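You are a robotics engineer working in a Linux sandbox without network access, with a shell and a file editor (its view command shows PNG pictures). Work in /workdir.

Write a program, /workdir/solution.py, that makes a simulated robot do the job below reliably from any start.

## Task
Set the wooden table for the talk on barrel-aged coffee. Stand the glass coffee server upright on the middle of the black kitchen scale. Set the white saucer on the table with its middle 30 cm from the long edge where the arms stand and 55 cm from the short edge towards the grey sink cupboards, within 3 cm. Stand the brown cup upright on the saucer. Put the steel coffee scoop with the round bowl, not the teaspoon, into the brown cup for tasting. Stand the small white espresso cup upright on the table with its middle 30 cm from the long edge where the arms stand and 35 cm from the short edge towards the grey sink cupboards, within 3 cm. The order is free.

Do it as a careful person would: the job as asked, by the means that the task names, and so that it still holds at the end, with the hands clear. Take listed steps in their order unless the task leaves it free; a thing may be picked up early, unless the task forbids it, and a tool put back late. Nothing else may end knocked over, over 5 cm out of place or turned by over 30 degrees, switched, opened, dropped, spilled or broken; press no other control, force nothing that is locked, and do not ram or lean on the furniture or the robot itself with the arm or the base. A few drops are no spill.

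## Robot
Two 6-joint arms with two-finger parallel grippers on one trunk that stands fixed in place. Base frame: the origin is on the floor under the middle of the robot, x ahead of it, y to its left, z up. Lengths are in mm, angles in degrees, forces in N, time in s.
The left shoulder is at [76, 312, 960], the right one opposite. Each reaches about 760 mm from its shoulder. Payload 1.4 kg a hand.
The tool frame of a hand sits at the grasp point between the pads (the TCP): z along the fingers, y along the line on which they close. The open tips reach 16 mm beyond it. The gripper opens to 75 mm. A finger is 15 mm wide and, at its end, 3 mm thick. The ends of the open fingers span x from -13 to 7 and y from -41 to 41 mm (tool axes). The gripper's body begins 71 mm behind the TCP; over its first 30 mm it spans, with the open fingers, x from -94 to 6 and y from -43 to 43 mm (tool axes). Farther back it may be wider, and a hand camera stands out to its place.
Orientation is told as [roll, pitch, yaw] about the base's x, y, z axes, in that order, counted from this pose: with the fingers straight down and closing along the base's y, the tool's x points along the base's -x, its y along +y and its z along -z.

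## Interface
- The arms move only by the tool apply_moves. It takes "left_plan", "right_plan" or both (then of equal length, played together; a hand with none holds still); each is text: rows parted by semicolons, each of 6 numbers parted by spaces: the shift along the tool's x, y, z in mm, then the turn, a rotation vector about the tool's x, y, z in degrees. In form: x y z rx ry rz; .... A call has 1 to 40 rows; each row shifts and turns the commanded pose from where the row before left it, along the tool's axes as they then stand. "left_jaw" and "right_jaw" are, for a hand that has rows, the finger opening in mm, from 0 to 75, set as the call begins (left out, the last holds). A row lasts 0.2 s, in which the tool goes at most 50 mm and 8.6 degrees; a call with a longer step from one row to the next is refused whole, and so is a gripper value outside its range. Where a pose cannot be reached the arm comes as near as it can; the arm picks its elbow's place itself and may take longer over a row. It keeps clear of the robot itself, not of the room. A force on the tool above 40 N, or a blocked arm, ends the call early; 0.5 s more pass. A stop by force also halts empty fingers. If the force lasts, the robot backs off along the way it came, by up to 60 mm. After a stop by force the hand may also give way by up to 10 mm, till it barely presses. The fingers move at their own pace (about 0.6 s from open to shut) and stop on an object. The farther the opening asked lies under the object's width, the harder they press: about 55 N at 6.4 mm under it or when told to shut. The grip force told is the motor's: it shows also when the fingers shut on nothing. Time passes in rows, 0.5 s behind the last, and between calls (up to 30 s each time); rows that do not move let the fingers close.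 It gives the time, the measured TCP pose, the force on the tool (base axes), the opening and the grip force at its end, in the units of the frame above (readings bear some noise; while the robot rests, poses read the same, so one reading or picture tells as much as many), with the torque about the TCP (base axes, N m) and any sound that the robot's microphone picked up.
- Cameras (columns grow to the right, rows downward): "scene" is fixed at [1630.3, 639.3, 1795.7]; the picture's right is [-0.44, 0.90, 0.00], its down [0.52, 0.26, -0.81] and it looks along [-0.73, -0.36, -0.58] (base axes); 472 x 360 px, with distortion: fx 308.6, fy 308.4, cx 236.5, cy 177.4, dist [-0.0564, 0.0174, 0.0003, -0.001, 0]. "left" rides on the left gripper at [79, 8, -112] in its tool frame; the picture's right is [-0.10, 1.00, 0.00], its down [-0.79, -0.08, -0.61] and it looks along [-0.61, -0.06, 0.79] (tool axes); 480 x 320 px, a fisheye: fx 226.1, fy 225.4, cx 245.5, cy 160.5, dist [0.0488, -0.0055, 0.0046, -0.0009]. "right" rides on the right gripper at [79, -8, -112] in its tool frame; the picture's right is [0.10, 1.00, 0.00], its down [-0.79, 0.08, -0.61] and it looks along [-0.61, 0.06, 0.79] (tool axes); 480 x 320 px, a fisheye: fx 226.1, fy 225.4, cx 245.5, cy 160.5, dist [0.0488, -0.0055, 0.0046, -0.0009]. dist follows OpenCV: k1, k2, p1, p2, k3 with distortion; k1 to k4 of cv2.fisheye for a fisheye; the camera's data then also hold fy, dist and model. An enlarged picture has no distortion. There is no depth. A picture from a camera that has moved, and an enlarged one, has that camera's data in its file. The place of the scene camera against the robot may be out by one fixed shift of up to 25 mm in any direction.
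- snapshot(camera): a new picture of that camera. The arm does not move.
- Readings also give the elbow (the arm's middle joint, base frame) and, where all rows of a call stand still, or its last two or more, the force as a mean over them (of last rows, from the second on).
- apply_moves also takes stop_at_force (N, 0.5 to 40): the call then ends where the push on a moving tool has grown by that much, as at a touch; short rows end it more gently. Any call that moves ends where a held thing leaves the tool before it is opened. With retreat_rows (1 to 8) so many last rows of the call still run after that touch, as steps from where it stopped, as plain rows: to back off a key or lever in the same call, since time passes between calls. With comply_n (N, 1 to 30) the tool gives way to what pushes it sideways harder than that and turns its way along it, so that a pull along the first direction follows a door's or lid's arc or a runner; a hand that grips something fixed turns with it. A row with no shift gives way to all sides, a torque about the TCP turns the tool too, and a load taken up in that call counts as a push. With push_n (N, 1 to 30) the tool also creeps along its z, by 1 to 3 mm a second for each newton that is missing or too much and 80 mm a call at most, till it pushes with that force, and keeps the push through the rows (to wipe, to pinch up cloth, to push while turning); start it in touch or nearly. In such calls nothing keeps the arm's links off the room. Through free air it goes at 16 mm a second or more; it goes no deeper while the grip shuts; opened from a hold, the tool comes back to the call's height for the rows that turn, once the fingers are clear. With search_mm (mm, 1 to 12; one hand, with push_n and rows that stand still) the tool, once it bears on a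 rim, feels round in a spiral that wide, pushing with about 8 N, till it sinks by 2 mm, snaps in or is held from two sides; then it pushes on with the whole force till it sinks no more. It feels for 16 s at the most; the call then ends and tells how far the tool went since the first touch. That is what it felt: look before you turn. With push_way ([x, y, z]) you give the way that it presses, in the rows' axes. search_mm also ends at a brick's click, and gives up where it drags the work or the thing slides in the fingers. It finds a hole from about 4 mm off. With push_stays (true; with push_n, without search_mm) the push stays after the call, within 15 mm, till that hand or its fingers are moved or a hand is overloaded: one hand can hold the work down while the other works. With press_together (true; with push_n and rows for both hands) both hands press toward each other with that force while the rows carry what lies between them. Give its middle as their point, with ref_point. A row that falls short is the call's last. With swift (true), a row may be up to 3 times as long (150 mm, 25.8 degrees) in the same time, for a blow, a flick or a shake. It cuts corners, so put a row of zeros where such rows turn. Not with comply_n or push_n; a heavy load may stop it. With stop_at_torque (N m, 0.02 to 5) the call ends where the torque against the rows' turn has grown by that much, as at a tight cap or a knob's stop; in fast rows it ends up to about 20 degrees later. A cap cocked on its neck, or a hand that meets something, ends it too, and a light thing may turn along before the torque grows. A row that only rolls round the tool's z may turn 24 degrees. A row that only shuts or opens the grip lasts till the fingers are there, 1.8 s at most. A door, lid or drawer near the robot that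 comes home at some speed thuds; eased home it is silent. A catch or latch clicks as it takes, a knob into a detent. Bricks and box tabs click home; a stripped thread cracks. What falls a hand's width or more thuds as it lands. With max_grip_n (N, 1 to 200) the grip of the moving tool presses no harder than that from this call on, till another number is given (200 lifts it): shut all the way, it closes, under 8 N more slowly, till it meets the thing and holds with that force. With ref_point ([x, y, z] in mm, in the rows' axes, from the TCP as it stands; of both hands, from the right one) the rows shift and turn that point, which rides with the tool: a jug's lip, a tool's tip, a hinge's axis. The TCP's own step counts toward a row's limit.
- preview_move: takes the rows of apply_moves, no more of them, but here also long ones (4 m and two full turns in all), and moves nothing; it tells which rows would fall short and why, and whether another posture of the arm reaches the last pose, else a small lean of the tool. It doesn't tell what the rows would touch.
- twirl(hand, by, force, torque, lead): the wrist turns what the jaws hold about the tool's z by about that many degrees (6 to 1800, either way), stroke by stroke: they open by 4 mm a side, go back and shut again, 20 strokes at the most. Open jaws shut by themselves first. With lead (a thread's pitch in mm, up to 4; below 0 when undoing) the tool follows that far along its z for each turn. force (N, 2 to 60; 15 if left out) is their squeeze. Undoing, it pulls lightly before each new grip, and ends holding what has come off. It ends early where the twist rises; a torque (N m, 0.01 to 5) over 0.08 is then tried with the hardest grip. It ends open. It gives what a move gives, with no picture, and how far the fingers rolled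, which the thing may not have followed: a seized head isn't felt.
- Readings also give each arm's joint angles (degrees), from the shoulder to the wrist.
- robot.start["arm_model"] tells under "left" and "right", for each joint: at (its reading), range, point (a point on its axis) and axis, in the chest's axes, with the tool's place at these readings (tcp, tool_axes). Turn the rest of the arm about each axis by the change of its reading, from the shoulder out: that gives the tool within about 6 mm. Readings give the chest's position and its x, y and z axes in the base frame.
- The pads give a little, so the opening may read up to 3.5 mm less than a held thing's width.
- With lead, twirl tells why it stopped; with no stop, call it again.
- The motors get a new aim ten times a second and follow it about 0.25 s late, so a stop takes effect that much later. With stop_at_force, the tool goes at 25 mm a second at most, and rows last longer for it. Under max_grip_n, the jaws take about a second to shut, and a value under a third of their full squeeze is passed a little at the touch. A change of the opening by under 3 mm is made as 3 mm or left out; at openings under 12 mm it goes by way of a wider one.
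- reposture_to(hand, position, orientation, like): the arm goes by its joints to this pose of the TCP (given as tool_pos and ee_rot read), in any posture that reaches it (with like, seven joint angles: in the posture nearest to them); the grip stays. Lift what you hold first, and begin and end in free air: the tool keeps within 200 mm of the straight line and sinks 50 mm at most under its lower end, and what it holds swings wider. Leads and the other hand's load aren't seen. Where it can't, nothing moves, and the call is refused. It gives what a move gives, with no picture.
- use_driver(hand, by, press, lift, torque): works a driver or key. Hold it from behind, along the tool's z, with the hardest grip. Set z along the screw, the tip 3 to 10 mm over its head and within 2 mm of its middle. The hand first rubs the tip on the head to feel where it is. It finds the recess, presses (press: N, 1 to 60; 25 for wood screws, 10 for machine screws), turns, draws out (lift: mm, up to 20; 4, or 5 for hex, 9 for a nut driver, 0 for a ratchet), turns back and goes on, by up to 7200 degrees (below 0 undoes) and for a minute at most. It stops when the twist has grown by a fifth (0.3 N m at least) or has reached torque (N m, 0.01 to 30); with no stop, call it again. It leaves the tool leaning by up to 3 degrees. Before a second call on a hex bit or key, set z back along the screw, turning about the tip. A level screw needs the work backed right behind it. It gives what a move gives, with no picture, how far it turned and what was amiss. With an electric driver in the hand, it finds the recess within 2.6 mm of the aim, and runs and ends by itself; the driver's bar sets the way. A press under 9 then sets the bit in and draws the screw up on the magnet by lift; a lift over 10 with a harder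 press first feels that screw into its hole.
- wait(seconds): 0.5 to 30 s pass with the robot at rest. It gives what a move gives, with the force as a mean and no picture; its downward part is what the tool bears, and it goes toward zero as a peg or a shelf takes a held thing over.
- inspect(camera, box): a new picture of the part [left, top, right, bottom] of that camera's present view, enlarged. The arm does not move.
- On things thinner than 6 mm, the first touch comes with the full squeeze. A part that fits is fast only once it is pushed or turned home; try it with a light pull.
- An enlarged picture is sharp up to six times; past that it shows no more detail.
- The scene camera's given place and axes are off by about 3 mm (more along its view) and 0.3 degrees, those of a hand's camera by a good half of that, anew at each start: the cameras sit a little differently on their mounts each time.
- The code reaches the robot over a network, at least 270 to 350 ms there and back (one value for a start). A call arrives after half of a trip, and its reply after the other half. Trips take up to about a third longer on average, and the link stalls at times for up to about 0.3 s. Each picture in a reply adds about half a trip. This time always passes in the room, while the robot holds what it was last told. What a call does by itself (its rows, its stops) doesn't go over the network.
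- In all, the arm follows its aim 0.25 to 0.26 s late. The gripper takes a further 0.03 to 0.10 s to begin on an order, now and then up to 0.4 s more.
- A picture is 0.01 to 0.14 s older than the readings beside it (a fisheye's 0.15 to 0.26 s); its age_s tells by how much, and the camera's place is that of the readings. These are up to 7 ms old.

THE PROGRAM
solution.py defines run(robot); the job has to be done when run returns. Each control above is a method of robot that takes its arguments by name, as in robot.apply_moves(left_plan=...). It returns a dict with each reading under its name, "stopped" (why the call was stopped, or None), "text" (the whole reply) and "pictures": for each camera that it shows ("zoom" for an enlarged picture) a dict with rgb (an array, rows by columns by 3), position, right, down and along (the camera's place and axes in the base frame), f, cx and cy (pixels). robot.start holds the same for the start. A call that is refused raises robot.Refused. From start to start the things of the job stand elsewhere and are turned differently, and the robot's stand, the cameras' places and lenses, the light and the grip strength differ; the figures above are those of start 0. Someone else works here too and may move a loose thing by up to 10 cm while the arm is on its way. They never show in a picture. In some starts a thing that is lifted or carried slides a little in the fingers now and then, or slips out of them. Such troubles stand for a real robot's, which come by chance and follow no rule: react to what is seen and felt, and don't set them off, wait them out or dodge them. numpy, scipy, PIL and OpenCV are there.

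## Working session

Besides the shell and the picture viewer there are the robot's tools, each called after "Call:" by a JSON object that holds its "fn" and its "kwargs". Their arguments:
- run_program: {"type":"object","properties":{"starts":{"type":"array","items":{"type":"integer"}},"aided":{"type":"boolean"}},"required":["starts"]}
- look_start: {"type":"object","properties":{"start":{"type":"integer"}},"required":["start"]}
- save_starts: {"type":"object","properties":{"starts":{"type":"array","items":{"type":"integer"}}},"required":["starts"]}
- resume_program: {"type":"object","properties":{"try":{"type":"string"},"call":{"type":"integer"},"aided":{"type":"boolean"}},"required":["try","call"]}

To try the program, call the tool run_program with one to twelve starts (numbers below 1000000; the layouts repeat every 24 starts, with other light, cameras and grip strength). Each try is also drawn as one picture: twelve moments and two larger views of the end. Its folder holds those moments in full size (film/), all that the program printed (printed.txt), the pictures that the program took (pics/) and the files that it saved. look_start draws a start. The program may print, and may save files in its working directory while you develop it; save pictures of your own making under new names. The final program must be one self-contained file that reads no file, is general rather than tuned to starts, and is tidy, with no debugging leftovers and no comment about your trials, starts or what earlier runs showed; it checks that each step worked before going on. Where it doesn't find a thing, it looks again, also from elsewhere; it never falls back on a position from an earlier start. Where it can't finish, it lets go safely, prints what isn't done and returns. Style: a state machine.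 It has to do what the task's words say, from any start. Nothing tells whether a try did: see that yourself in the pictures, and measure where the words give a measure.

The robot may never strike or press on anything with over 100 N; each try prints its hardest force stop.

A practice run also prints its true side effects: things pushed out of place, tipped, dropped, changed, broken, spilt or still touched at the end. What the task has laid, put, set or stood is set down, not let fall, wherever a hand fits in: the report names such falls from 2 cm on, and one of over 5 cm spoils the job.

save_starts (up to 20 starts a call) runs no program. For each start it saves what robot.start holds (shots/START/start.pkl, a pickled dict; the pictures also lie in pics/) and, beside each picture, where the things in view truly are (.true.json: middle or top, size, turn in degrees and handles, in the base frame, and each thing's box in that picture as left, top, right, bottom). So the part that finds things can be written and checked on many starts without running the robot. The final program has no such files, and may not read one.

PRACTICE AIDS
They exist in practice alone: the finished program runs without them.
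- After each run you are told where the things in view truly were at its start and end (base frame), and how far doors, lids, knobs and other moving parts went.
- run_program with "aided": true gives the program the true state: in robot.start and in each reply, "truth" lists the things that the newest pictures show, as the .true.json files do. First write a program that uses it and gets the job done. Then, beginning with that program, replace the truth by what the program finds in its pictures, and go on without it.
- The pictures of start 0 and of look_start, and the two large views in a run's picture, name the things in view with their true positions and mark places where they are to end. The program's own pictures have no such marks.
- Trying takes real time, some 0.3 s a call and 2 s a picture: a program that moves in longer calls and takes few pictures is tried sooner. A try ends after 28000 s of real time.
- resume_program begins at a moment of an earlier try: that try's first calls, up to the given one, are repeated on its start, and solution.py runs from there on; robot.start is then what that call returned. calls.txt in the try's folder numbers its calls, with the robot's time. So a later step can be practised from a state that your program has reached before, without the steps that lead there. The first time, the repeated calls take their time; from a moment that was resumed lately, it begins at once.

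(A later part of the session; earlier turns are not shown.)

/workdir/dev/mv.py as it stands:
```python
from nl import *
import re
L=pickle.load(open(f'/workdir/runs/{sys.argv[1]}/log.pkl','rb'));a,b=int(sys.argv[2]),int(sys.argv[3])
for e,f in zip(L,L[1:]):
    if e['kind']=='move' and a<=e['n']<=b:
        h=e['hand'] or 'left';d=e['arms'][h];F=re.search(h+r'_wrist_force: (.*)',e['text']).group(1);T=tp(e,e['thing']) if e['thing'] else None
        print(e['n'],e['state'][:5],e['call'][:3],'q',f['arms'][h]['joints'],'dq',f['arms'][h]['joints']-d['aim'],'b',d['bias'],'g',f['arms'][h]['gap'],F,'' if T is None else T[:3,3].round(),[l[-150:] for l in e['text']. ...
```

Call:
{"fn": "run_program", "kwargs": {"starts": [44,45,46,47,48,49,56,57,58,59,60,61], "aided": true}}

```text
start 44: the program ran to its end; ended at 585 s after 352 calls; force stops 0; side effects: none; picture: runs/016_start44/film.png
truly, at the start (base frame, mm): coffee server middle [500.0, 254.0, 960.0], turned -90.0 degrees; kitchen scale pan top [688.0, 423.0, 918.0], turned -90.0 degrees; saucer middle [665.0, 181.0, 910.0], turned 92.0 degrees; tasting table top [850.0, 75.0, 900.0], turned -90.0 degrees; coffee cup middle [482.0, 20.0, 929.0], turned 137.0 degrees; espresso cup middle [425.0, -219.0, 922.0], turned -160.0 degrees; coffee scoop middle [463.0, 453.0, 912.0], turned -52.0 degrees; server lid middle [500.0, 243.0, 1017.0], turned -90.0 degrees; kitchen scale middle [670.0, 423.0, 909.0], turned -90.0 degrees
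truly, at the end (base frame, mm): coffee server middle [689.0, 438.0, 978.0], turned -88.0 degrees; kitchen scale pan top [688.0, 423.0, 918.0], turned -90.0 degrees; saucer middle [656.0, 23.0, 910.0], turned 39.0 degrees; tasting table top [850.0, 75.0, 900.0], turned -90.0 degrees; coffee cup middle [668.0, 12.0, 935.0], turned 130.0 degrees; espresso cup middle [666.0, -173.0, 922.0], turned -158.0 degrees; coffee scoop middle [643.0, -4.0, 959.0], turned -129.0 degrees
truly, parts that move: kitchen scale tare button slides from 0 (shut) to 2 (open) mm: -0 at the start, -0 to -0 on the way, -0 at the end
LOOK[4, 4] esp/r129 ser/l11 <105 server has slipped in fingers> LOOK[8, 8] ser/l11 sau/l92 bro/l167 sco/l7 cpu 87

start 45: the program ran to its end; ended at 531 s after 314 calls; force stops 0; side effects: none; picture: runs/016_start45/film.png
truly, at the start (base frame, mm): coffee server middle [410.0, 188.0, 960.0], turned 71.0 degrees; kitchen scale pan top [661.0, 370.0, 918.0], turned -90.0 degrees; saucer middle [694.0, 102.0, 910.0], turned -40.0 degrees; tasting table top [850.0, 75.0, 900.0], turned -90.0 degrees; coffee cup middle [431.0, -16.0, 929.0], turned -121.0 degrees; espresso cup middle [555.0, -222.0, 922.0], turned -137.0 degrees; coffee scoop middle [408.0, 431.0, 912.0], turned 122.0 degrees; server lid middle [414.0, 198.0, 1017.0], turned 71.0 degrees; kitchen scale middle [643.0, 370.0, 909.0], turned -90.0 degrees
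truly, at the end (base frame, mm): coffee server middle [659.0, 355.0, 978.0], turned 106.0 degrees; saucer middle [649.0, 20.0, 910.0], turned -63.0 degrees; tasting table top [850.0, 75.0, 900.0], turned -90.0 degrees; coffee cup middle [660.0, 27.0, 935.0], turned -126.0 degrees; espresso cup middle [661.0, -169.0, 922.0], turned -140.0 degrees; coffee scoop middle [659.0, 46.0, 960.0], turned 87.0 degrees
truly, parts that move: kitchen scale tare button slides from 0 (shut) to 2 (open) mm: -0 at the start, -0 to -0 on the way, -0 at the end
LOOK[4, 4] esp/r39 <46 espresso cup is not before hand> LOOK[8, 8] ser/l19 sau/l89 bro/l95 esp/r39 sco/l2 cpu 83

start 46: the program ran to its end; ended at 590 s after 335 calls; force stops 0; side effects: none; picture: runs/016_start46/film.png
truly, at the start (base frame, mm): coffee server middle [408.0, 186.0, 960.0], turned 8.0 degrees; kitchen scale pan top [688.0, 398.0, 918.0], turned -90.0 degrees; saucer middle [669.0, 159.0, 910.0], turned -9.0 degrees; tasting table top [850.0, 75.0, 900.0], turned -90.0 degrees; coffee cup middle [461.0, -7.0, 929.0], turned 138.0 degrees; espresso cup middle [551.0, -166.0, 922.0], turned -30.0 degrees; coffee scoop middle [404.0, 435.0, 912.0], turned -101.0 degrees; server lid middle [419.0, 187.0, 1017.0], turned 8.0 degrees; kitchen scale tare button middle [584.0, 343.0, 919.0], slid to -0.0 (shut 0.0, open 2.0); kitchen scale middle [670.0, 398.0, 909.0], turned -90.0 degrees
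truly, at the end (base frame, mm): coffee server middle [678.0, 391.0, 978.0], turned 51.0 degrees; saucer middle [651.0, 24.0, 910.0], turned -53.0 degrees; tasting table top [850.0, 75.0, 900.0], turned -90.0 degrees; coffee cup middle [662.0, 11.0, 935.0], turned 132.0 degrees; espresso cup middle [648.0, -168.0, 922.0], turned -35.0 degrees; coffee scoop middle [633.0, -4.0, 959.0], turned -138.0 degrees
truly, parts that move: kitchen scale tare button slides from 0 (shut) to 2 (open) mm: -0 at the start, -0 to -0 on the way, -0 at the end
LOOK[4, 4] esp/r33 ser/l19 sau/l92 bro/l179 sco/l8 LOOK[7, 8] LOOK[8, 10] LOOK[11, 13] <335 not done: scoop was not found> cpu 102

start 47: the program ran to its end; ended at 1321 s after 642 calls; force stops 0; side effects: none; picture: runs/016_start47/film.png
truly, at the start (base frame, mm): coffee server middle [436.0, -80.0, 960.0], turned 100.0 degrees; kitchen scale pan top [638.0, 111.0, 918.0], turned -90.0 degrees; saucer middle [659.0, -65.0, 910.0], turned -2.0 degrees; tasting table top [800.0, -125.0, 900.0], turned -90.0 degrees; coffee cup middle [373.0, -258.0, 929.0], turned 163.0 degrees; espresso cup middle [561.0, -452.0, 922.0], turned 159.0 degrees; coffee scoop middle [411.0, 105.0, 912.0], turned -35.0 degrees; kitchen scale middle [620.0, 111.0, 909.0], turned -90.0 degrees; server lid middle [434.0, -69.0, 1017.0], turned 101.0 degrees
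truly, at the end (base frame, mm): coffee server middle [612.0, 49.0, 978.0], turned 40.0 degrees; kitchen scale pan top [638.0, 111.0, 918.0], turned -90.0 degrees; saucer middle [659.0, -65.0, 910.0], turned -2.0 degrees; tasting table top [800.0, -125.0, 900.0], turned -90.0 degrees; coffee cup middle [373.0, -258.0, 929.0], turned 163.0 degrees; espresso cup middle [612.0, -380.0, 922.0], turned 160.0 degrees; coffee scoop middle [411.0, 105.0, 912.0], turned -35.0 degrees
truly, parts that move: kitchen scale tare button slides from 0 (shut) to 2 (open) mm: -0 at the start, -0 to -0 on the way, -0 at the end
LOOK[4, 4] esp/r50 ser*/r1 ser/l19 <131 lift: stopped in row 4 (left hand): arm was blocked; command> <133 lift: stopped in row 4 (left hand): arm was blocked; command> LOOK[8, 8] ser/l17 <184 lift: stopped in row 5 (left hand): arm was blocked; command> <189 set_down: stopped in row 6 (left hand): arm was blocked; com> LOOK[12, 12] ser/l20 <240 lift: stopped in row 5 (left hand): arm was blocked; command> <242 lift: cpu 249

start 48: the program ran to its end; ended at 414 s after 281 calls; force stops 0; side effects: none; picture: runs/016_start48/film.png
truly, at the start (base frame, mm): coffee server middle [457.0, 378.0, 960.0], turned 91.0 degrees; kitchen scale pan top [638.0, 556.0, 918.0], turned -90.0 degrees; saucer middle [687.0, 304.0, 910.0], turned -152.0 degrees; tasting table top [800.0, 325.0, 900.0], turned -90.0 degrees; coffee cup middle [384.0, 213.0, 929.0], turned -113.0 degrees; espresso cup middle [467.0, 3.0, 922.0], turned 54.0 degrees; coffee scoop middle [392.0, 571.0, 912.0], turned -85.0 degrees; server lid middle [457.0, 389.0, 1017.0], turned 91.0 degrees; kitchen scale middle [620.0, 556.0, 909.0], turned -90.0 degrees
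truly, at the end (base frame, mm): coffee server middle [646.0, 542.0, 978.0], turned 113.0 degrees; kitchen scale pan top [638.0, 556.0, 918.0], turned -90.0 degrees; saucer middle [598.0, 271.0, 910.0], turned 177.0 degrees; tasting table top [800.0, 325.0, 900.0], turned -90.0 degrees; coffee cup middle [607.0, 277.0, 935.0], turned -110.0 degrees; espresso cup middle [598.0, 62.0, 922.0], turned 53.0 degrees; coffee scoop middle [577.0, 244.0, 960.0], turned -139.0 degrees; kitchen scale tare button middle [534.0, 501.0, 919.0], slid to -0.0 (shut 0.0, open 2.0)
truly, parts that move: kitchen scale tare button slides from 0 (shut) to 2 (open) mm: -0 at the start, -0 to -0 on the way, -0 at the end
LOOK[4, 4] esp/l135 ser/l21 sau/l94 bro/l80 sco/l9 cpu 65

start 49: the program ran to its end; ended at 455 s after 301 calls; force stops 0; side effects: none; picture: runs/016_start49/film.png
truly, at the start (base frame, mm): coffee server middle [442.0, 1.0, 960.0], turned -90.0 degrees; kitchen scale pan top [630.0, 170.0, 918.0], turned -90.0 degrees; saucer middle [649.0, -47.0, 910.0], turned -43.0 degrees; tasting table top [850.0, -125.0, 900.0], turned -90.0 degrees; coffee cup middle [397.0, -186.0, 929.0], turned -96.0 degrees; espresso cup middle [432.0, -486.0, 922.0], turned -56.0 degrees; coffee scoop middle [437.0, 299.0, 912.0], turned 77.0 degrees; kitchen scale tare button middle [526.0, 115.0, 919.0], slid to -0.0 (shut 0.0, open 2.0); kitchen scale middle [612.0, 170.0, 909.0], turned -90.0 degrees; server lid middle [442.0, -10.0, 1017.0], turned -90.0 degrees
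truly, at the end (base frame, mm): coffee server middle [629.0, 187.0, 978.0], turned -110.0 degrees; saucer middle [656.0, -173.0, 910.0], turned -74.0 degrees; tasting table top [850.0, -125.0, 900.0], turned -90.0 degrees; coffee cup middle [664.0, -162.0, 935.0], turned -104.0 degrees; espresso cup middle [652.0, -368.0, 922.0], turned -59.0 degrees; coffee scoop middle [626.0, -174.0, 961.0], turned 165.0 degrees
truly, parts that move: kitchen scale tare button slides from 0 (shut) to 2 (open) mm: -0 at the start, -0 to -0 on the way, -0 at the end
LOOK[4, 4] esp/r33 ser/l11 sau/l93 bro/r82 sco/l2 cpu 63

start 56: the program ran to its end; ended at 610 s after 379 calls; force stops 0; side effects: server/cap was pushed out of place; server/cap came off; picture: runs/016_start56/film.png
truly, at the start (base frame, mm): coffee server middle [461.0, -3.0, 960.0], turned -3.0 degrees; kitchen scale pan top [616.0, 170.0, 918.0], turned -90.0 degrees; saucer middle [692.0, -104.0, 910.0], turned 69.0 degrees; tasting table top [850.0, -125.0, 900.0], turned -90.0 degrees; coffee cup middle [424.0, -167.0, 929.0], turned 138.0 degrees; espresso cup middle [415.0, -489.0, 922.0], turned -74.0 degrees; coffee scoop middle [379.0, 187.0, 912.0], turned 92.0 degrees; kitchen scale tare button middle [512.0, 115.0, 919.0], slid to -0.0 (shut 0.0, open 2.0); kitchen scale middle [598.0, 170.0, 909.0], turned -90.0 degrees; server lid middle [472.0, -4.0, 1017.0], turned -3.0 degrees
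truly, at the end (base frame, mm): coffee server middle [608.0, 173.0, 978.0], turned -1.0 degrees; saucer middle [648.0, -181.0, 910.0], turned 54.0 degrees; tasting table top [850.0, -125.0, 900.0], turned -90.0 degrees; coffee cup middle [665.0, -191.0, 935.0], turned 132.0 degrees; espresso cup middle [654.0, -370.0, 922.0], turned -74.0 degrees; coffee scoop middle [655.0, -150.0, 960.0], turned 103.0 degrees
truly, parts that move: kitchen scale tare button slides from 0 (shut) to 2 (open) mm: -0 at the start, -0 to -0 on the way, -0 at the end
LOOK[4, 4] esp/r69 ser/r7 <118 server has slipped in fingers> LOOK[8, 8] sau/l81 bro/r202 ser/l17 sco/l2 cpu 100

start 57: the program ran to its end; ended at 491 s after 298 calls; force stops 0; side effects: none; picture: runs/016_start57/film.png
truly, at the start (base frame, mm): coffee server middle [488.0, 115.0, 960.0], turned -136.0 degrees; kitchen scale pan top [688.0, 315.0, 918.0], turned -90.0 degrees; saucer middle [756.0, 116.0, 910.0], turned -28.0 degrees; tasting table top [850.0, -25.0, 900.0], turned -90.0 degrees; coffee cup middle [430.0, -96.0, 929.0], turned -142.0 degrees; espresso cup middle [576.0, -259.0, 922.0], turned -66.0 degrees; coffee scoop middle [428.0, 284.0, 912.0], turned 1.0 degrees; server lid middle [480.0, 107.0, 1017.0], turned -136.0 degrees; kitchen scale middle [670.0, 315.0, 909.0], turned -90.0 degrees
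truly, at the end (base frame, mm): coffee server middle [694.0, 300.0, 978.0], turned 105.0 degrees; saucer middle [646.0, -72.0, 910.0], turned -88.0 degrees; tasting table top [850.0, -25.0, 900.0], turned -90.0 degrees; coffee cup middle [660.0, -62.0, 935.0], turned -142.0 degrees; espresso cup middle [654.0, -265.0, 922.0], turned -65.0 degrees; coffee scoop middle [636.0, -98.0, 959.0], turned -124.0 degrees
truly, parts that move: kitchen scale tare button slides from 0 (shut) to 2 (open) mm: -0 at the start, -0 to -0 on the way, -0 at the end
LOOK[4, 4] esp/r69 ser*/l6 ser/l19 sau/l2 bro/r142 sco/l3 cpu 57

start 58: the program ran to its end; ended at 466 s after 286 calls; force stops 0; side effects: none; picture: runs/016_start58/film.png
truly, at the start (base frame, mm): coffee server middle [426.0, 101.0, 960.0], turned -90.0 degrees; kitchen scale pan top [614.0, 270.0, 918.0], turned -90.0 degrees; saucer middle [729.0, 95.0, 910.0], turned -93.0 degrees; tasting table top [850.0, -25.0, 900.0], turned -90.0 degrees; coffee cup middle [421.0, -132.0, 929.0], turned -176.0 degrees; espresso cup middle [500.0, -401.0, 922.0], turned -91.0 degrees; coffee scoop middle [425.0, 363.0, 912.0], turned 64.0 degrees; server lid middle [426.0, 90.0, 1017.0], turned -90.0 degrees; kitchen scale middle [596.0, 270.0, 909.0], turned -90.0 degrees
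truly, at the end (base frame, mm): coffee server middle [619.0, 285.0, 978.0], turned -116.0 degrees; kitchen scale pan top [614.0, 270.0, 918.0], turned -90.0 degrees; saucer middle [650.0, -77.0, 910.0], turned -138.0 degrees; tasting table top [850.0, -25.0, 900.0], turned -90.0 degrees; coffee cup middle [667.0, -72.0, 935.0], turned -177.0 degrees; espresso cup middle [656.0, -269.0, 922.0], turned -94.0 degrees; coffee scoop middle [623.0, -78.0, 959.0], turned -178.0 degrees
truly, parts that move: kitchen scale tare button slides from 0 (shut) to 2 (open) mm: -0 at the start, -0 to -0 on the way, -0 at the end
LOOK[4, 4] esp/r81 ser/l11 sau/l3 bro/r53 sco/l2 cpu 73

start 59: the program ran to its end; ended at 488 s after 294 calls; force stops 0; side effects: none; picture: runs/016_start59/film.png
truly, at the start (base frame, mm): coffee server middle [381.0, 456.0, 960.0], turned -44.0 degrees; kitchen scale pan top [638.0, 596.0, 918.0], turned -90.0 degrees; saucer middle [753.0, 339.0, 910.0], turned 16.0 degrees; tasting table top [800.0, 225.0, 900.0], turned -90.0 degrees; coffee cup middle [402.0, 254.0, 929.0], turned -107.0 degrees; espresso cup middle [352.0, -45.0, 922.0], turned 135.0 degrees; coffee scoop middle [384.0, 699.0, 912.0], turned 33.0 degrees; server lid middle [389.0, 448.0, 1017.0], turned -44.0 degrees
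truly, at the end (base frame, mm): coffee server middle [632.0, 609.0, 978.0], turned -37.0 degrees; saucer middle [604.0, 177.0, 910.0], turned 24.0 degrees; tasting table top [800.0, 225.0, 900.0], turned -90.0 degrees; coffee cup middle [607.0, 187.0, 935.0], turned -102.0 degrees; espresso cup middle [608.0, -33.0, 922.0], turned 134.0 degrees; coffee scoop middle [610.0, 206.0, 960.0], turned 90.0 degrees; kitchen scale tare button middle [534.0, 541.0, 919.0], slid to -0.0 (shut 0.0, open 2.0)
truly, parts that move: kitchen scale tare button slides from 0 (shut) to 2 (open) mm: -0 at the start, -0 to -0 on the way, -0 at the end
LOOK[4, 4] esp/r99 sau/l9 bro/l81 ser/l11 sco*/l5 sco/l2 cpu 58

start 60: the program ran to its end; ended at 511 s after 350 calls; force stops 0; side effects: none; picture: runs/016_start60/film.png
truly, at the start (base frame, mm): coffee server middle [433.0, 293.0, 960.0], turned 166.0 degrees; kitchen scale pan top [625.0, 470.0, 918.0], turned -90.0 degrees; saucer middle [647.0, 234.0, 910.0], turned 137.0 degrees; tasting table top [850.0, 175.0, 900.0], turned -90.0 degrees; coffee cup middle [457.0, 13.0, 929.0], turned 25.0 degrees; espresso cup middle [416.0, -203.0, 922.0], turned -116.0 degrees; coffee scoop middle [390.0, 478.0, 912.0], turned -121.0 degrees; server lid middle [422.0, 296.0, 1017.0], turned 166.0 degrees; kitchen scale tare button middle [521.0, 415.0, 919.0], slid to -0.0 (shut 0.0, open 2.0); kitchen scale middle [607.0, 470.0, 909.0], turned -90.0 degrees
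truly, at the end (base frame, mm): coffee server middle [620.0, 456.0, 978.0], turned 103.0 degrees; kitchen scale pan top [625.0, 470.0, 918.0], turned -90.0 degrees; saucer middle [653.0, 122.0, 910.0], turned 122.0 degrees; tasting table top [850.0, 175.0, 900.0], turned -90.0 degrees; coffee cup middle [646.0, 117.0, 935.0], turned 32.0 degrees; espresso cup middle [661.0, -65.0, 922.0], turned -117.0 degrees; coffee scoop middle [639.0, 97.0, 959.0], turned -135.0 degrees
truly, parts that move: kitchen scale tare button slides from 0 (shut) to 2 (open) mm: -0 at the start, -0 to -0 on the way, -0 at the end
LOOK[4, 4] esp/r28 ser*/l5 ser/l19 sau/l93 bro/l160 sco/l8 cpu 87

start 61: the program ran to its end; ended at 756 s after 447 calls; force stops 0; side effects: none; picture: runs/016_start61/film.png
truly, at the start (base frame, mm): coffee server middle [496.0, 257.0, 960.0], turned 14.0 degrees; kitchen scale pan top [722.0, 470.0, 918.0], turned -90.0 degrees; saucer middle [726.0, 275.0, 910.0], turned 179.0 degrees; tasting table top [850.0, 175.0, 900.0], turned -90.0 degrees; coffee cup middle [440.0, 92.0, 929.0], turned 72.0 degrees; espresso cup middle [638.0, -149.0, 922.0], turned -125.0 degrees; coffee scoop middle [403.0, 510.0, 912.0], turned 137.0 degrees; server lid middle [507.0, 260.0, 1017.0], turned 14.0 degrees; kitchen scale tare button middle [618.0, 415.0, 919.0], slid to -0.0 (shut 0.0, open 2.0); kitchen scale middle [704.0, 470.0, 909.0], turned -90.0 degrees
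truly, at the end (base frame, mm): coffee server middle [721.0, 455.0, 978.0], turned 43.0 degrees; saucer middle [652.0, 125.0, 910.0], turned 104.0 degrees; tasting table top [850.0, 175.0, 900.0], turned -90.0 degrees; coffee cup middle [646.0, 118.0, 935.0], turned 69.0 degrees; espresso cup middle [664.0, -67.0, 922.0], turned -124.0 degrees; coffee scoop middle [626.0, 103.0, 961.0], turned -150.0 degrees
truly, parts that move: kitchen scale tare button slides from 0 (shut) to 2 (open) mm: -0 at the start, -0 to -0 on the way, -0 at the end
LOOK[4, 4] esp/r130 ser/l19 <108 server has slipped in fingers> LOOK[8, 8] ser/l19 sau/l4 bro/l123 <263 brown cup has slipped in fingers> LOOK[12, 12] bro/l123 bro/l136 sco/l2 cpu 105
```

```bash
cd /workdir/dev; python3 t41.py 016_start47 | cut -c1-170 | head -60; python3 mv.py 016_start47 122 136 | cut -c1-200
```

```text
130 lift B dt 2.2 step  lag0 58 11.0 lag1 55 10.2 [-1.9, 1.6, 1.2] z62 {'tilt': 2}
132 lift B dt 2.3 step  lag0 69 12.9 lag1 71 13.1 [-0.2, 0.0, -0.1] z61 {'tilt': 1}
134 set_   dt 1.9 step  lag0 55 11.2 lag1 56 10.4 [-0.2, 0.0, 1.0] z60 {'tilt': 1}
135 set_   dt 1.1 step [0. 0. 0.] lag0 56 10.4 lag1 55 10.3 [0.8, -3.6, 2.0] z60 {'tilt': 1}
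182 lift   dt 1.4 step  lag0 61 10.8 lag1 57 10.2 [-2.7, 3.8, -0.8] z60 {'tilt': 0}
183 lift B dt 2.4 step [ 1.9  5.5 22.7] lag0 79 11.2 lag1 79 12.6 [-6.2, 8.6, -5.7] z61 {'tilt': 1}
185 lift   dt 1.4 step  lag0 61 10.8 lag1 58 10.2 [-0.5, 0.6, 2.1] z61 {'tilt': 1}
186 lift   dt 1.8 step [-0.1  5.2 18.6] lag0 75 11.8 lag1 72 12.0 [-2.2, 3.0, -4.8] z63 {'tilt': 2}
187 lift   dt 1.2 step [-0.4  2.8  9. ] lag0 81 12.9 lag1 70 11.5 [2.5, -3.9, -9.2] z74 {'tilt': 1}
188 set_ B dt 2.5 step [ -1.1   1.6 -25.9] lag0 44 11.5 lag1 65 12.0 [4.6, -7.8, -5.1] z60 {'tilt': 0}
238 lift   dt 1.4 step  lag0 64 12.3 lag1 61 11.5 [-3.1, 3.7, -0.4] z61 {'tilt': 2}
239 lift B dt 2.6 step [ 2.5 -0.5 19.9] lag0 81 11.5 lag1 82 14.1 [-4.0, 4.8, -5.2] z62 {'tilt': 4}
241 lift B dt 2.0 step  lag0 62 11.5 lag1 62 11.4 [0.1, 0.0, 0.7] z62 {'tilt': 3}
243 set_   dt 1.6 step  lag0 55 13.7 lag1 57 11.2 [-0.2, 0.4, 0.4] z60 {'tilt': 1}
244 set_   dt 1.1 step [0. 0. 0.] lag0 57 11.2 lag1 57 11.2 [0.8, -0.2, 4.1] z60 {'tilt': 1}
291 lift B dt 2.0 step  lag0 61 10.9 lag1 61 10.8 [-3.9, 3.6, 0.3] z61 {'tilt': 2}
293 lift   dt 1.4 step  lag0 60 10.5 lag1 57 10.1 [-0.3, 0.1, 0.2] z61 {'tilt': 1}
294 lift   dt 1.9 step [ 1.1  7.  21.4] lag0 77 10.7 lag1 75 12.0 [1.0, -0.8, -4.7] z62 {'tilt': 3}
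295 lift   dt 1.1 step [ 1.1  3.1 11.5] lag0 87 12.7 lag1 76 12.2 [-0.1, -1.1, -9.9] z72 {'tilt': 3}
296 watc B dt 1.5 step [-0.6 -0.1  3.2] lag0 79 12.6 lag1 93 15.7 [0.0, -0.5, -10.3] z63 {'tilt': 4}
298 set_   dt 2.0 step  lag0 55 14.6 lag1 57 11.2 [0.0, -0.9, 0.4] z60 {'tilt': 1}
299 set_   dt 1.1 step [0. 0. 0.] lag0 57 11.2 lag1 57 11.2 [-1.7, 1.2, 2.7] z60 {'tilt': 1}
345 lift   dt 1.7 step  lag0 60 11.6 lag1 56 10.7 [-1.3, 1.6, -0.3] z62 {'tilt': 2}
346 lift   dt 1.8 step [ 1.9  0.7 20.8] lag0 76 10.8 lag1 71 12.3 [-2.2, 3.1, -6.1] z63 {'tilt': 4}
347 lift   dt 1.1 step [-4.2  2.8  5.2] lag0 75 11.7 lag1 73 12.7 [1.6, -0.5, -9.4] z65 {'tilt': 5}
350 watc B dt 3.0 step [-1.6  0.9  3.2] lag0 76 12.9 lag1 80 14.4 [1.7, -1.4, -9.5] z65 {'tilt': 5}
352 lift B dt 2.3 step  lag0 66 13.0 lag1 66 12.9 [-0.9, 0.6, -0.5] z64 {'tilt': 5}
354 set_   dt 1.8 step  lag0 50 14.7 lag1 52 11.6 [-0.5, 0.7, -0.4] z63 {'tilt': 3}
355 set_   dt 1.1 step [0. 0. 0.] lag0 52 11.6 lag1 53 11.7 [-2.3, 1.3, 3.9] z63 {'tilt': 3}
402 lift   dt 1.6 step  lag0 63 11.7 lag1 59 11.0 [-1.3, 1.3, 1.9] z60 {'tilt': 1}
403 lift   dt 1.8 step [ 2.1  1.9 20.7] lag0 79 11.1 lag1 73 12.2 [-4.2, 4.4, -5.8] z64 {'tilt': 2}
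404 lift   dt 1.1 step [-1.   2.9  6.9] lag0 79 12.3 lag1 79 13.0 [-1.9, 0.5, -9.4] z63 {'tilt': 2}
407 watc B dt 3.0 step [-0.4  1.5  6.2] lag0 84 13.6 lag1 92 15.9 [-0.9, -0.1, -12.2] z62 {'tilt': 3}
409 lift   dt 1.6 step  lag0 63 11.6 lag1 60 11.1 [-0.5, 0.3, -0.2] z62 {'tilt': 3}
410 lift B dt 2.3 step [ 6.1 -0.5 15.4] lag0 77 14.5 lag1 82 15.1 [-1.3, 1.3, -6.2] z61 {'tilt': 1}
412 set_   dt 1.8 step  lag0 57 15.1 lag1 58 11.7 [0.2, -0.4, -0.5] z60 {'tilt': 0}
413 set_   dt 1.0 step [0. 0. 0.] lag0 58 11.7 lag1 58 11.7 [-4.0, 1.3, 3.1] z60 {'tilt': 0}
461 lift   dt 1.4 step  lag0 56 9.9 lag1 51 9.1 [-1.9, 1.6, 2.3] z60 {'tilt': 0}
462 lift   dt 1.9 step [ 2.2  1.6 20.3] lag0 71 9.1 lag1 67 10.6 [0.6, -2.2, -2.6] z64 {'tilt': 1}
463 lift   dt 1.0 step [-1.8  2.   8.1] lag0 74 11.1 lag1 71 11.1 [-1.0, -0.6, -9.5] z66 {'tilt': 2}
466 watc   dt 2.6 step [-1.   1.4  5.5] lag0 76 11.6 lag1 69 11.0 [0.0, -0.3, -8.7] z73 {'tilt': 1}
467 carr   dt 2.8 step [74.4 18.  28.8] lag0 131 13.2 lag1 67 11.2 [0.5, -0.6, -9.3] z104 {'tilt': 2}
470 watc B dt 3.0 step [  2.6  -1.5 -11.7] lag0 57 10.0 lag1 99 17.5 [-1.8, 1.5, -7.8] z64 {'tilt': 5}
472 lift   dt 1.4 step  lag0 64 11.4 lag1 60 10.6 [-2.8, 2.5, -1.9] z64 {'tilt': 5}
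473 lift B dt 2.8 step [10.3 -3.7 14.9] lag0 78 17.1 lag1 83 15.6 [1.1, -1.9, -5.0] z61 {'tilt': 1}
475 set_   dt 2.1 step  lag0 55 15.5 lag1 58 11.0 [1.5, -1.9, 0.4] z60 {'tilt': 0}
476 set_   dt 1.2 step [0. 0. 0.] lag0 58 11.0 lag1 57 10.9 [2.5, -2.6, 3.4] z60 {'tilt': 0}
523 lift   dt 1.4 step  lag0 64 11.6 lag1 59 10.5 [-2.6, 1.8, 1.9] z62 {'tilt': 2}
524 lift   dt 2.0 step [ 6.  -3.1 22.4] lag0 82 11.5 lag1 69 11.4 [-1.2, 2.8, -5.7] z71 {'tilt': 4}
525 lift   dt 1.1 step [-2.4 -1.   0.9] lag0 69 10.9 lag1 70 11.5 [-3.2, 4.3, -7.5] z71 {'tilt': 4}
528 watc   dt 2.4 step [-1.5 -0.7  1.4] lag0 71 11.5 lag1 71 11.7 [-1.1, 4.2, -8.1] z70 {'tilt': 4}
529 carr   dt 1.8 step [18.   8.2 17.1] lag0 92 12.1 lag1 70 11.4 [-1.5, 2.7, -8.1] z89 {'tilt': 5}
532 watc   dt 2.5 step [ 2.1  2.1 -1.5] lag0 68 11.1 lag1 67 11.3 [-6.2, 6.5, -8.4] z89 {'tilt': 5}
533 carr   dt 2.5 step [65.3 38.2  8.1] lag0 113 13.0 lag1 73 12.6 [-2.9, 2.5, -7.1] z93 {'tilt': 5}
536 watc   dt 2.5 step [ 1.9  0.7 -2. ] lag0 72 12.6 lag1 75 13.0 [-9.1, 6.4, -10.1] z89 {'tilt': 5}
537 carr B dt 3.0 step [39.  61.9  0.8] lag0 109 14.2 lag1 84 16.1 [-5.1, 3.2, -6.7] z82 {'tilt': 5}
539 lift B dt 2.2 step  lag0 73 13.8 lag1 73 13.4 [-3.1, 0.8, -1.5] z82 {'tilt': 5}
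541 set_   dt 2.5 step  lag0 37 16.3 lag1 47 8.9 [-0.8, 0.6, 0.0] z78 {'tilt': 0}
542 set_   dt 1.1 step [0. 0. 0.] lag0 47 8.9 lag1 46 8.8 [2.5, -1.6, 4.1] z78 {'tilt': 0}
122 grasp app q [-49.9   0.8  37.6 -20.   -5.4  -8.2] dq [ 0.   0.3  0.  -0.2 -0.3  0.1] b [-0.3  0.5 -0.3 -0.2  0.3 -0.2] g 25.8 [1.5, -0.4, 0.9] [447. -65.  60.] []
123 grasp app q [-50.3  11.4  30.4 -23.1  -5.   -8.1] dq [ 0.  -0.2  0.8 -0.2 -0.3  0.3] b [-0.3  0.5 -0.3 -0.2  0.3 -0.2] g 25.8 [-1.9, 4.4, 0.1] [447. -65.  60.] []
124 grasp app q [-50.5  11.5  29.  -22.9  -4.5  -8.3] dq [-0.2 -0.1 -0.6 -0.   0.2  0.1] b [-0.3  0.6 -0.9 -0.   0.5 -0.4] g 25.8 [-3.6, 4.0, -1.0] [447. -65.  60.] []
125 grasp app q [-50.4  11.6  29.1 -22.9  -4.5  -9. ] dq [-0.1  0.  -0.5 -0.   0.2 -0.6] b [-0.2  0.7 -0.5 -0.   0.3 -0.5] g 25.8 [0.0, 1.4, 0.9] [447. -65.  60.] []
128 grasp app q [-50.5  11.6  29.  -23.3  -4.4  -7.2] dq [-0.2  0.  -0.6 -0.4  0.3  1.2] b [-0.2  0.7 -0.5 -0.   0.3 -0.5] g 10.3 [-1.9, 2.1, 1.4] [448. -64.  61.] []
129 grasp app q [-50.5  11.6  29.  -23.3  -4.4  -7.2] dq [-0.2  0.  -0.6 -0.4  0.3  1.2] b [-0.2  0.7 -0.5 -0.   0.3 -0.5] g 10.3 [-1.9, 1.6, 1.2] [448. -64.  61.] []
130 lift app q [-50.5  11.6  28.9 -23.9  -3.7  -6.5] dq [-0.2  0.  -0.7 -1.   1.   1.9] b [-0.2  0.7 -0.5 -0.   0.3 -0.5] g 10.3 [1.0, -1.0, -0.3] [450. -64.  62.] ['stopped in row 4 (left hand): the 
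131 lift rep q [-50.5  11.6  29.  -23.7  -3.9  -6. ] dq [ 0.   0.   0.1  0.2 -0.2  0.5] b [0. 0. 0. 0. 0. 0.] g 10.3 [-0.2, 0.0, -0.1] [449. -64.  61.] []
132 lift app q [-50.6  11.6  29.  -23.4  -4.   -5.5] dq [-0.1  0.   0.1  0.5 -0.3  1. ] b [0. 0. 0. 0. 0. 0.] g 10.3 [0.1, -0.1, -0.3] [449. -66.  61.] ['stopped in row 4 (left hand): the arm was bloc
133 lift rep q [-50.6  11.6  29.  -23.2  -4.2  -5.1] dq [ 0.   0.   0.   0.2 -0.2  0.4] b [0. 0. 0. 0. 0. 0.] g 10.3 [-0.2, 0.0, 1.0] [448. -66.  60.] []
134 set_d app q [-50.5  11.6  30.2 -25.3  -4.4  -5.6] dq [-0.7  0.1 -0.8 -1.1  0.7  2.7] b [0. 0. 0. 0. 0. 0.] g 10.3 [0.8, -3.6, 2.0] [448. -66.  60.] []
135 set_d app q [-50.5  11.5  30.2 -25.3  -4.4  -5.6] dq [-0.7 -0.  -0.8 -1.1  0.7  2.7] b [0. 0. 0. 0. 0. 0.] g 10.3 [1.7, -4.0, 2.1] [448. -66.  60.] []
136 let_g app q [-49.9  11.5  30.4 -24.7  -5.2  -7.6] dq [-0.1 -0.  -0.6 -0.5 -0.1  0.7] b [0. 0. 0. 0. 0. 0.] g 26.2 [1.5, -2.8, -0.5] [448. -66.  60.] []
```

```bash
cd /workdir/dev; python3 t39.py server $(cd ../runs; ls -d 016*) | cut -c1-300;  python3 t41.py 016_start56 | cut -c1-170 | head -24
```

```text
== 016_start44
98 g11 F58.6 11.5 [z18 g11.5 t1 T14 M17 h1 s1.1]
163 g11 F58.6 11.5 [z20 g11.5 t1 T16 M16 h3 s1.0] [z50 g11.5 t0 T48 M48 h1 s1.0] [z47 g11.5 t1 T45 M44 h3 s1.0] [z43 g11.5 t1 T39 M41 h1 s1.0]
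== 016_start45
87 g19 F50.8 12.0 [z19 g11.8 t1 T18 M19 h-0 s1.0] [z26 g11.8 t1 T24 M25 h0 s1.0] [z24 g11.8 t0 T24 M22 h1 s1.0] [z42 g11.8 t0 T42 M40 h1 s1.0] [z42 g11.8 t0 T42 M41 h1 s0.9]
== 016_start46
88 g19 F53.1 10.9 [z22 g10.9 t4 T8 M17 h5 s1.0] [z19 g10.9 t4 T5 M14 h5 s1.0] [z42 g10.9 t3 T28 M38 h4 s1.0] [z46 g10.9 t4 T30 M44 h1 s0.9] [z49 g10.9 t4 T32 M44 h4 s0.9]
== 016_start47
92 g1 F49.8 9.9
129 g19 F50.5 10.3
181 g17 F49.5 11.4
237 g20 F49.8 11.8
290 g18 F49.7 11.4
344 g21 F49.4 11.0 [z17 g10.6 t5 T0 M9 h8 s0.9]
401 g19 F50.4 11.0 [z13 g11.0 t2 T1 M10 h2 s1.0]
460 g15 F50.2 11.0 [z14 g11.0 t2 T4 M12 h2 s1.0] [z51 g11.0 t2 T42 M50 h0 s0.9]
522 g17 F50.3 10.6 [z24 g10.6 t4 T7 M16 h8 s0.9] [z42 g10.6 t5 T24 M34 h7 s0.9] [z46 g10.6 t5 T29 M39 h6 s0.9]
== 016_start48
101 g21 F55.5 11.2 [z20 g10.8 t2 T11 M16 h4 s0.9] [z48 g10.8 t3 T38 M44 h4 s0.9] [z46 g10.8 t3 T36 M43 h3 s0.9] [z47 g10.8 t3 T35 M44 h3 s0.9] [z49 g10.8 t5 T33 M45 h3 s0.8]
== 016_start49
109 g11 F60.2 11.5 [z20 g11.5 t3 T9 M16 h4 s1.0] [z39 g11.5 t3 T28 M34 h5 s1.0] [z44 g11.5 t2 T35 M40 h3 s1.0] [z41 g11.5 t3 T31 M37 h3 s1.0] [z42 g11.5 t3 T33 M39 h2 s1.0]
== 016_start56
111 g7 F57.2 11.1 [z20 g11.1 t2 T13 M18 h2 s1.0]
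275 g17 F57.2 10.9 [z14 g10.9 t4 T1 M13 h-0 s1.0] [z45 g10.9 t3 T33 M43 h1 s1.0] [z31 g10.9 t4 T19 M27 h3 s1.0] [z43 g10.9 t4 T30 M40 h2 s1.0] [z42 g10.9 t4 T32 M40 h2 s0.9]
== 016_start57
82 g6 F55.5 9.4
116 g19 F55.1 11.2 [z16 g11.2 t2 T9 M9 h6 s1.0] [z30 g11.2 t4 T23 M22 h7 s1.0] [z24 g11.2 t3 T17 M17 h6 s0.9] [z41 g11.2 t2 T35 M35 h6 s0.9] [z43 g11.2 t3 T36 M39 h4 s0.9] [z43 g11.2 t3 T35 M39 h3 s0.8]
== 016_start58
92 g11 F50.9 11.1 [z19 g11.1 t4 T9 M18 h1 s1.0] [z26 g11.1 t5 T14 M22 h4 s1.0] [z30 g11.1 t4 T20 M25 h4 s1.0] [z43 g11.1 t4 T33 M42 h1 s1.0] [z40 g11.1 t4 T30 M38 h1 s1.0]
== 016_start59
172 g11 F54.2 11.6 [z21 g10.8 t7 T7 M14 h6 s0.9] [z20 g10.8 t8 T6 M14 h6 s0.9] [z21 g10.8 t8 T7 M16 h5 s0.9] [z28 g10.8 t7 T15 M24 h3 s0.9] [z45 g10.8 t7 T31 M39 h6 s0.9] [z42 g10.8 t8 T26 M36 h6 s0.9]
== 016_start60
116 g5 F51.8 9.7
158 g19 F52.1 11.9 [z19 g11.9 t1 T20 M20 h-1 s0.9] [z49 g11.9 t0 T52 M52 h-4 s0.9] [z43 g11.9 t2 T42 M44 h-2 s0.9]
== 016_start61
94 g19 F55.5 11.8 [z20 g11.8 t0 T26 M20 h0 s1.0] [z31 g11.8 t1 T34 M35 h-5 s1.1] [z39 g11.8 t1 T42 M42 h-4 s1.0]
165 g19 F55.4 11.4 [z21 g11.4 t2 T20 M19 h2 s1.0] [z44 g11.4 t2 T43 M41 h3 s1.0] [z41 g11.4 t1 T41 M36 h5 s0.9] [z42 g11.4 t1 T43 M39 h4 s0.9]
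112 lift   dt 1.7 step  lag0 66 14.6 lag1 62 13.2 [-1.9, -0.6, 0.8] z63 {'tilt': 2}
113 lift   dt 1.9 step [-2.  -4.9 20.2] lag0 79 13.2 lag1 78 14.4 [-1.3, -3.1, -5.6] z63 {'tilt': 2}
114 lift   dt 1.1 step [-4.6 -1.8 10.7] lag0 87 14.5 lag1 77 14.4 [-0.9, -0.1, -10.3] z76 {'tilt': 2}
117 watc   dt 2.4 step [-1.5  0.4  1. ] lag0 77 14.4 lag1 77 14.5 [-3.1, -2.0, -9.7] z76 {'tilt': 2}
118 carr   dt 2.4 step [39.6 25.7 25. ] lag0 121 14.7 lag1 49 9.1 [-0.1, -0.4, -7.9] z85 {'tilt': 44}
119 lift   dt 1.0 step [0. 0. 0.] lag0 49 9.1 lag1 49 9.1 [-6.6, -4.9, -0.6] z85 {'tilt': 44}
120 lift   dt 1.1 step [ 0.5  0.3 -6. ] lag0 43 9.1 lag1 44 8.9 [-4.3, -4.4, 0.3] z85 {'tilt': 44}
121 lift   dt 1.7 step [ -2.7   0.  -30.4] lag0 17 4.4 lag1 15 3.7 [-3.0, -2.9, -1.0] z85 {'tilt': 43}
122 watc   dt 1.6 step [ -6.2  -4.  -28.7] lag0 18 1.7 lag1 16 1.5 [-3.3, -3.2, -0.5] z85 {'tilt': 43}
123 carr   dt 2.1 step [-33.2 -21.8 -15.7] lag0 49 2.0 lag1 23 5.0 [-4.7, -3.5, 3.2] z82 {'tilt': 34}
124 watc   dt 1.1 step [-6.8 -4.8 -9.5] lag0 36 7.2 lag1 28 6.4 [4.3, 3.0, 0.2] z80 {'tilt': 30}
125 watc   dt 1.0 step [-0.1 -1.2 -3.2] lag0 32 7.2 lag1 30 6.8 [4.0, 3.1, 0.4] z80 {'tilt': 30}
126 set_   dt 2.1 step [ -3.7  -2.5 -25.3] lag0 55 6.8 lag1 49 9.2 [2.7, 2.3, 0.9] z78 {'tilt': 27}
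127 set_   dt 3.9 step [0. 0. 0.] lag0 49 9.2 lag1 22 4.7 [-1.6, -1.5, 6.9] z65 {'tilt': 6}
276 lift   dt 1.7 step  lag0 52 12.1 lag1 49 11.0 [0.4, -0.1, 1.7] z61 {'tilt': 2}
277 lift   dt 2.3 step [ 2.   0.9 24.6] lag0 72 11.8 lag1 67 13.6 [-0.2, 1.3, -3.9] z63 {'tilt': 4}
278 lift   dt 1.0 step [-3.2  1.6  7.2] lag0 73 13.6 lag1 71 14.4 [-2.5, 1.3, -8.9] z65 {'tilt': 4}
281 watc   dt 2.6 step [ 0.1 -0.3  5.4] lag0 77 15.1 lag1 72 14.7 [0.5, 1.0, -10.1] z70 {'tilt': 4}
282 carr   dt 2.5 step [62.8 -9.9 15. ] lag0 118 14.8 lag1 62 13.7 [3.0, -1.1, -7.5] z96 {'tilt': 3}
285 watc   dt 2.6 step [ 3.3 -0.  -9.4] lag0 55 13.1 lag1 64 13.9 [-6.3, 3.1, -7.4] z85 {'tilt': 4}
286 carr   dt 2.5 step [53.9 30.3 -7. ] lag0 91 13.9 lag1 59 13.5 [-5.3, 1.4, -7.1] z83 {'tilt': 4}
289 watc   dt 2.6 step [-0.1  0.4 -1.8] lag0 58 13.4 lag1 58 13.5 [0.9, 0.4, -6.1] z82 {'tilt': 4}
290 carr   dt 2.3 step [21.6 42.6 10. ] lag0 82 13.3 lag1 55 13.1 [-2.5, -0.2, -2.2] z94 {'tilt': 4}
293 carr   dt 4.0 step [21.7 72.5 -6.4] lag0 87 12.5 lag1 49 12.6 [-6.0, 0.9, -7.8] z96 {'tilt': 4}
```

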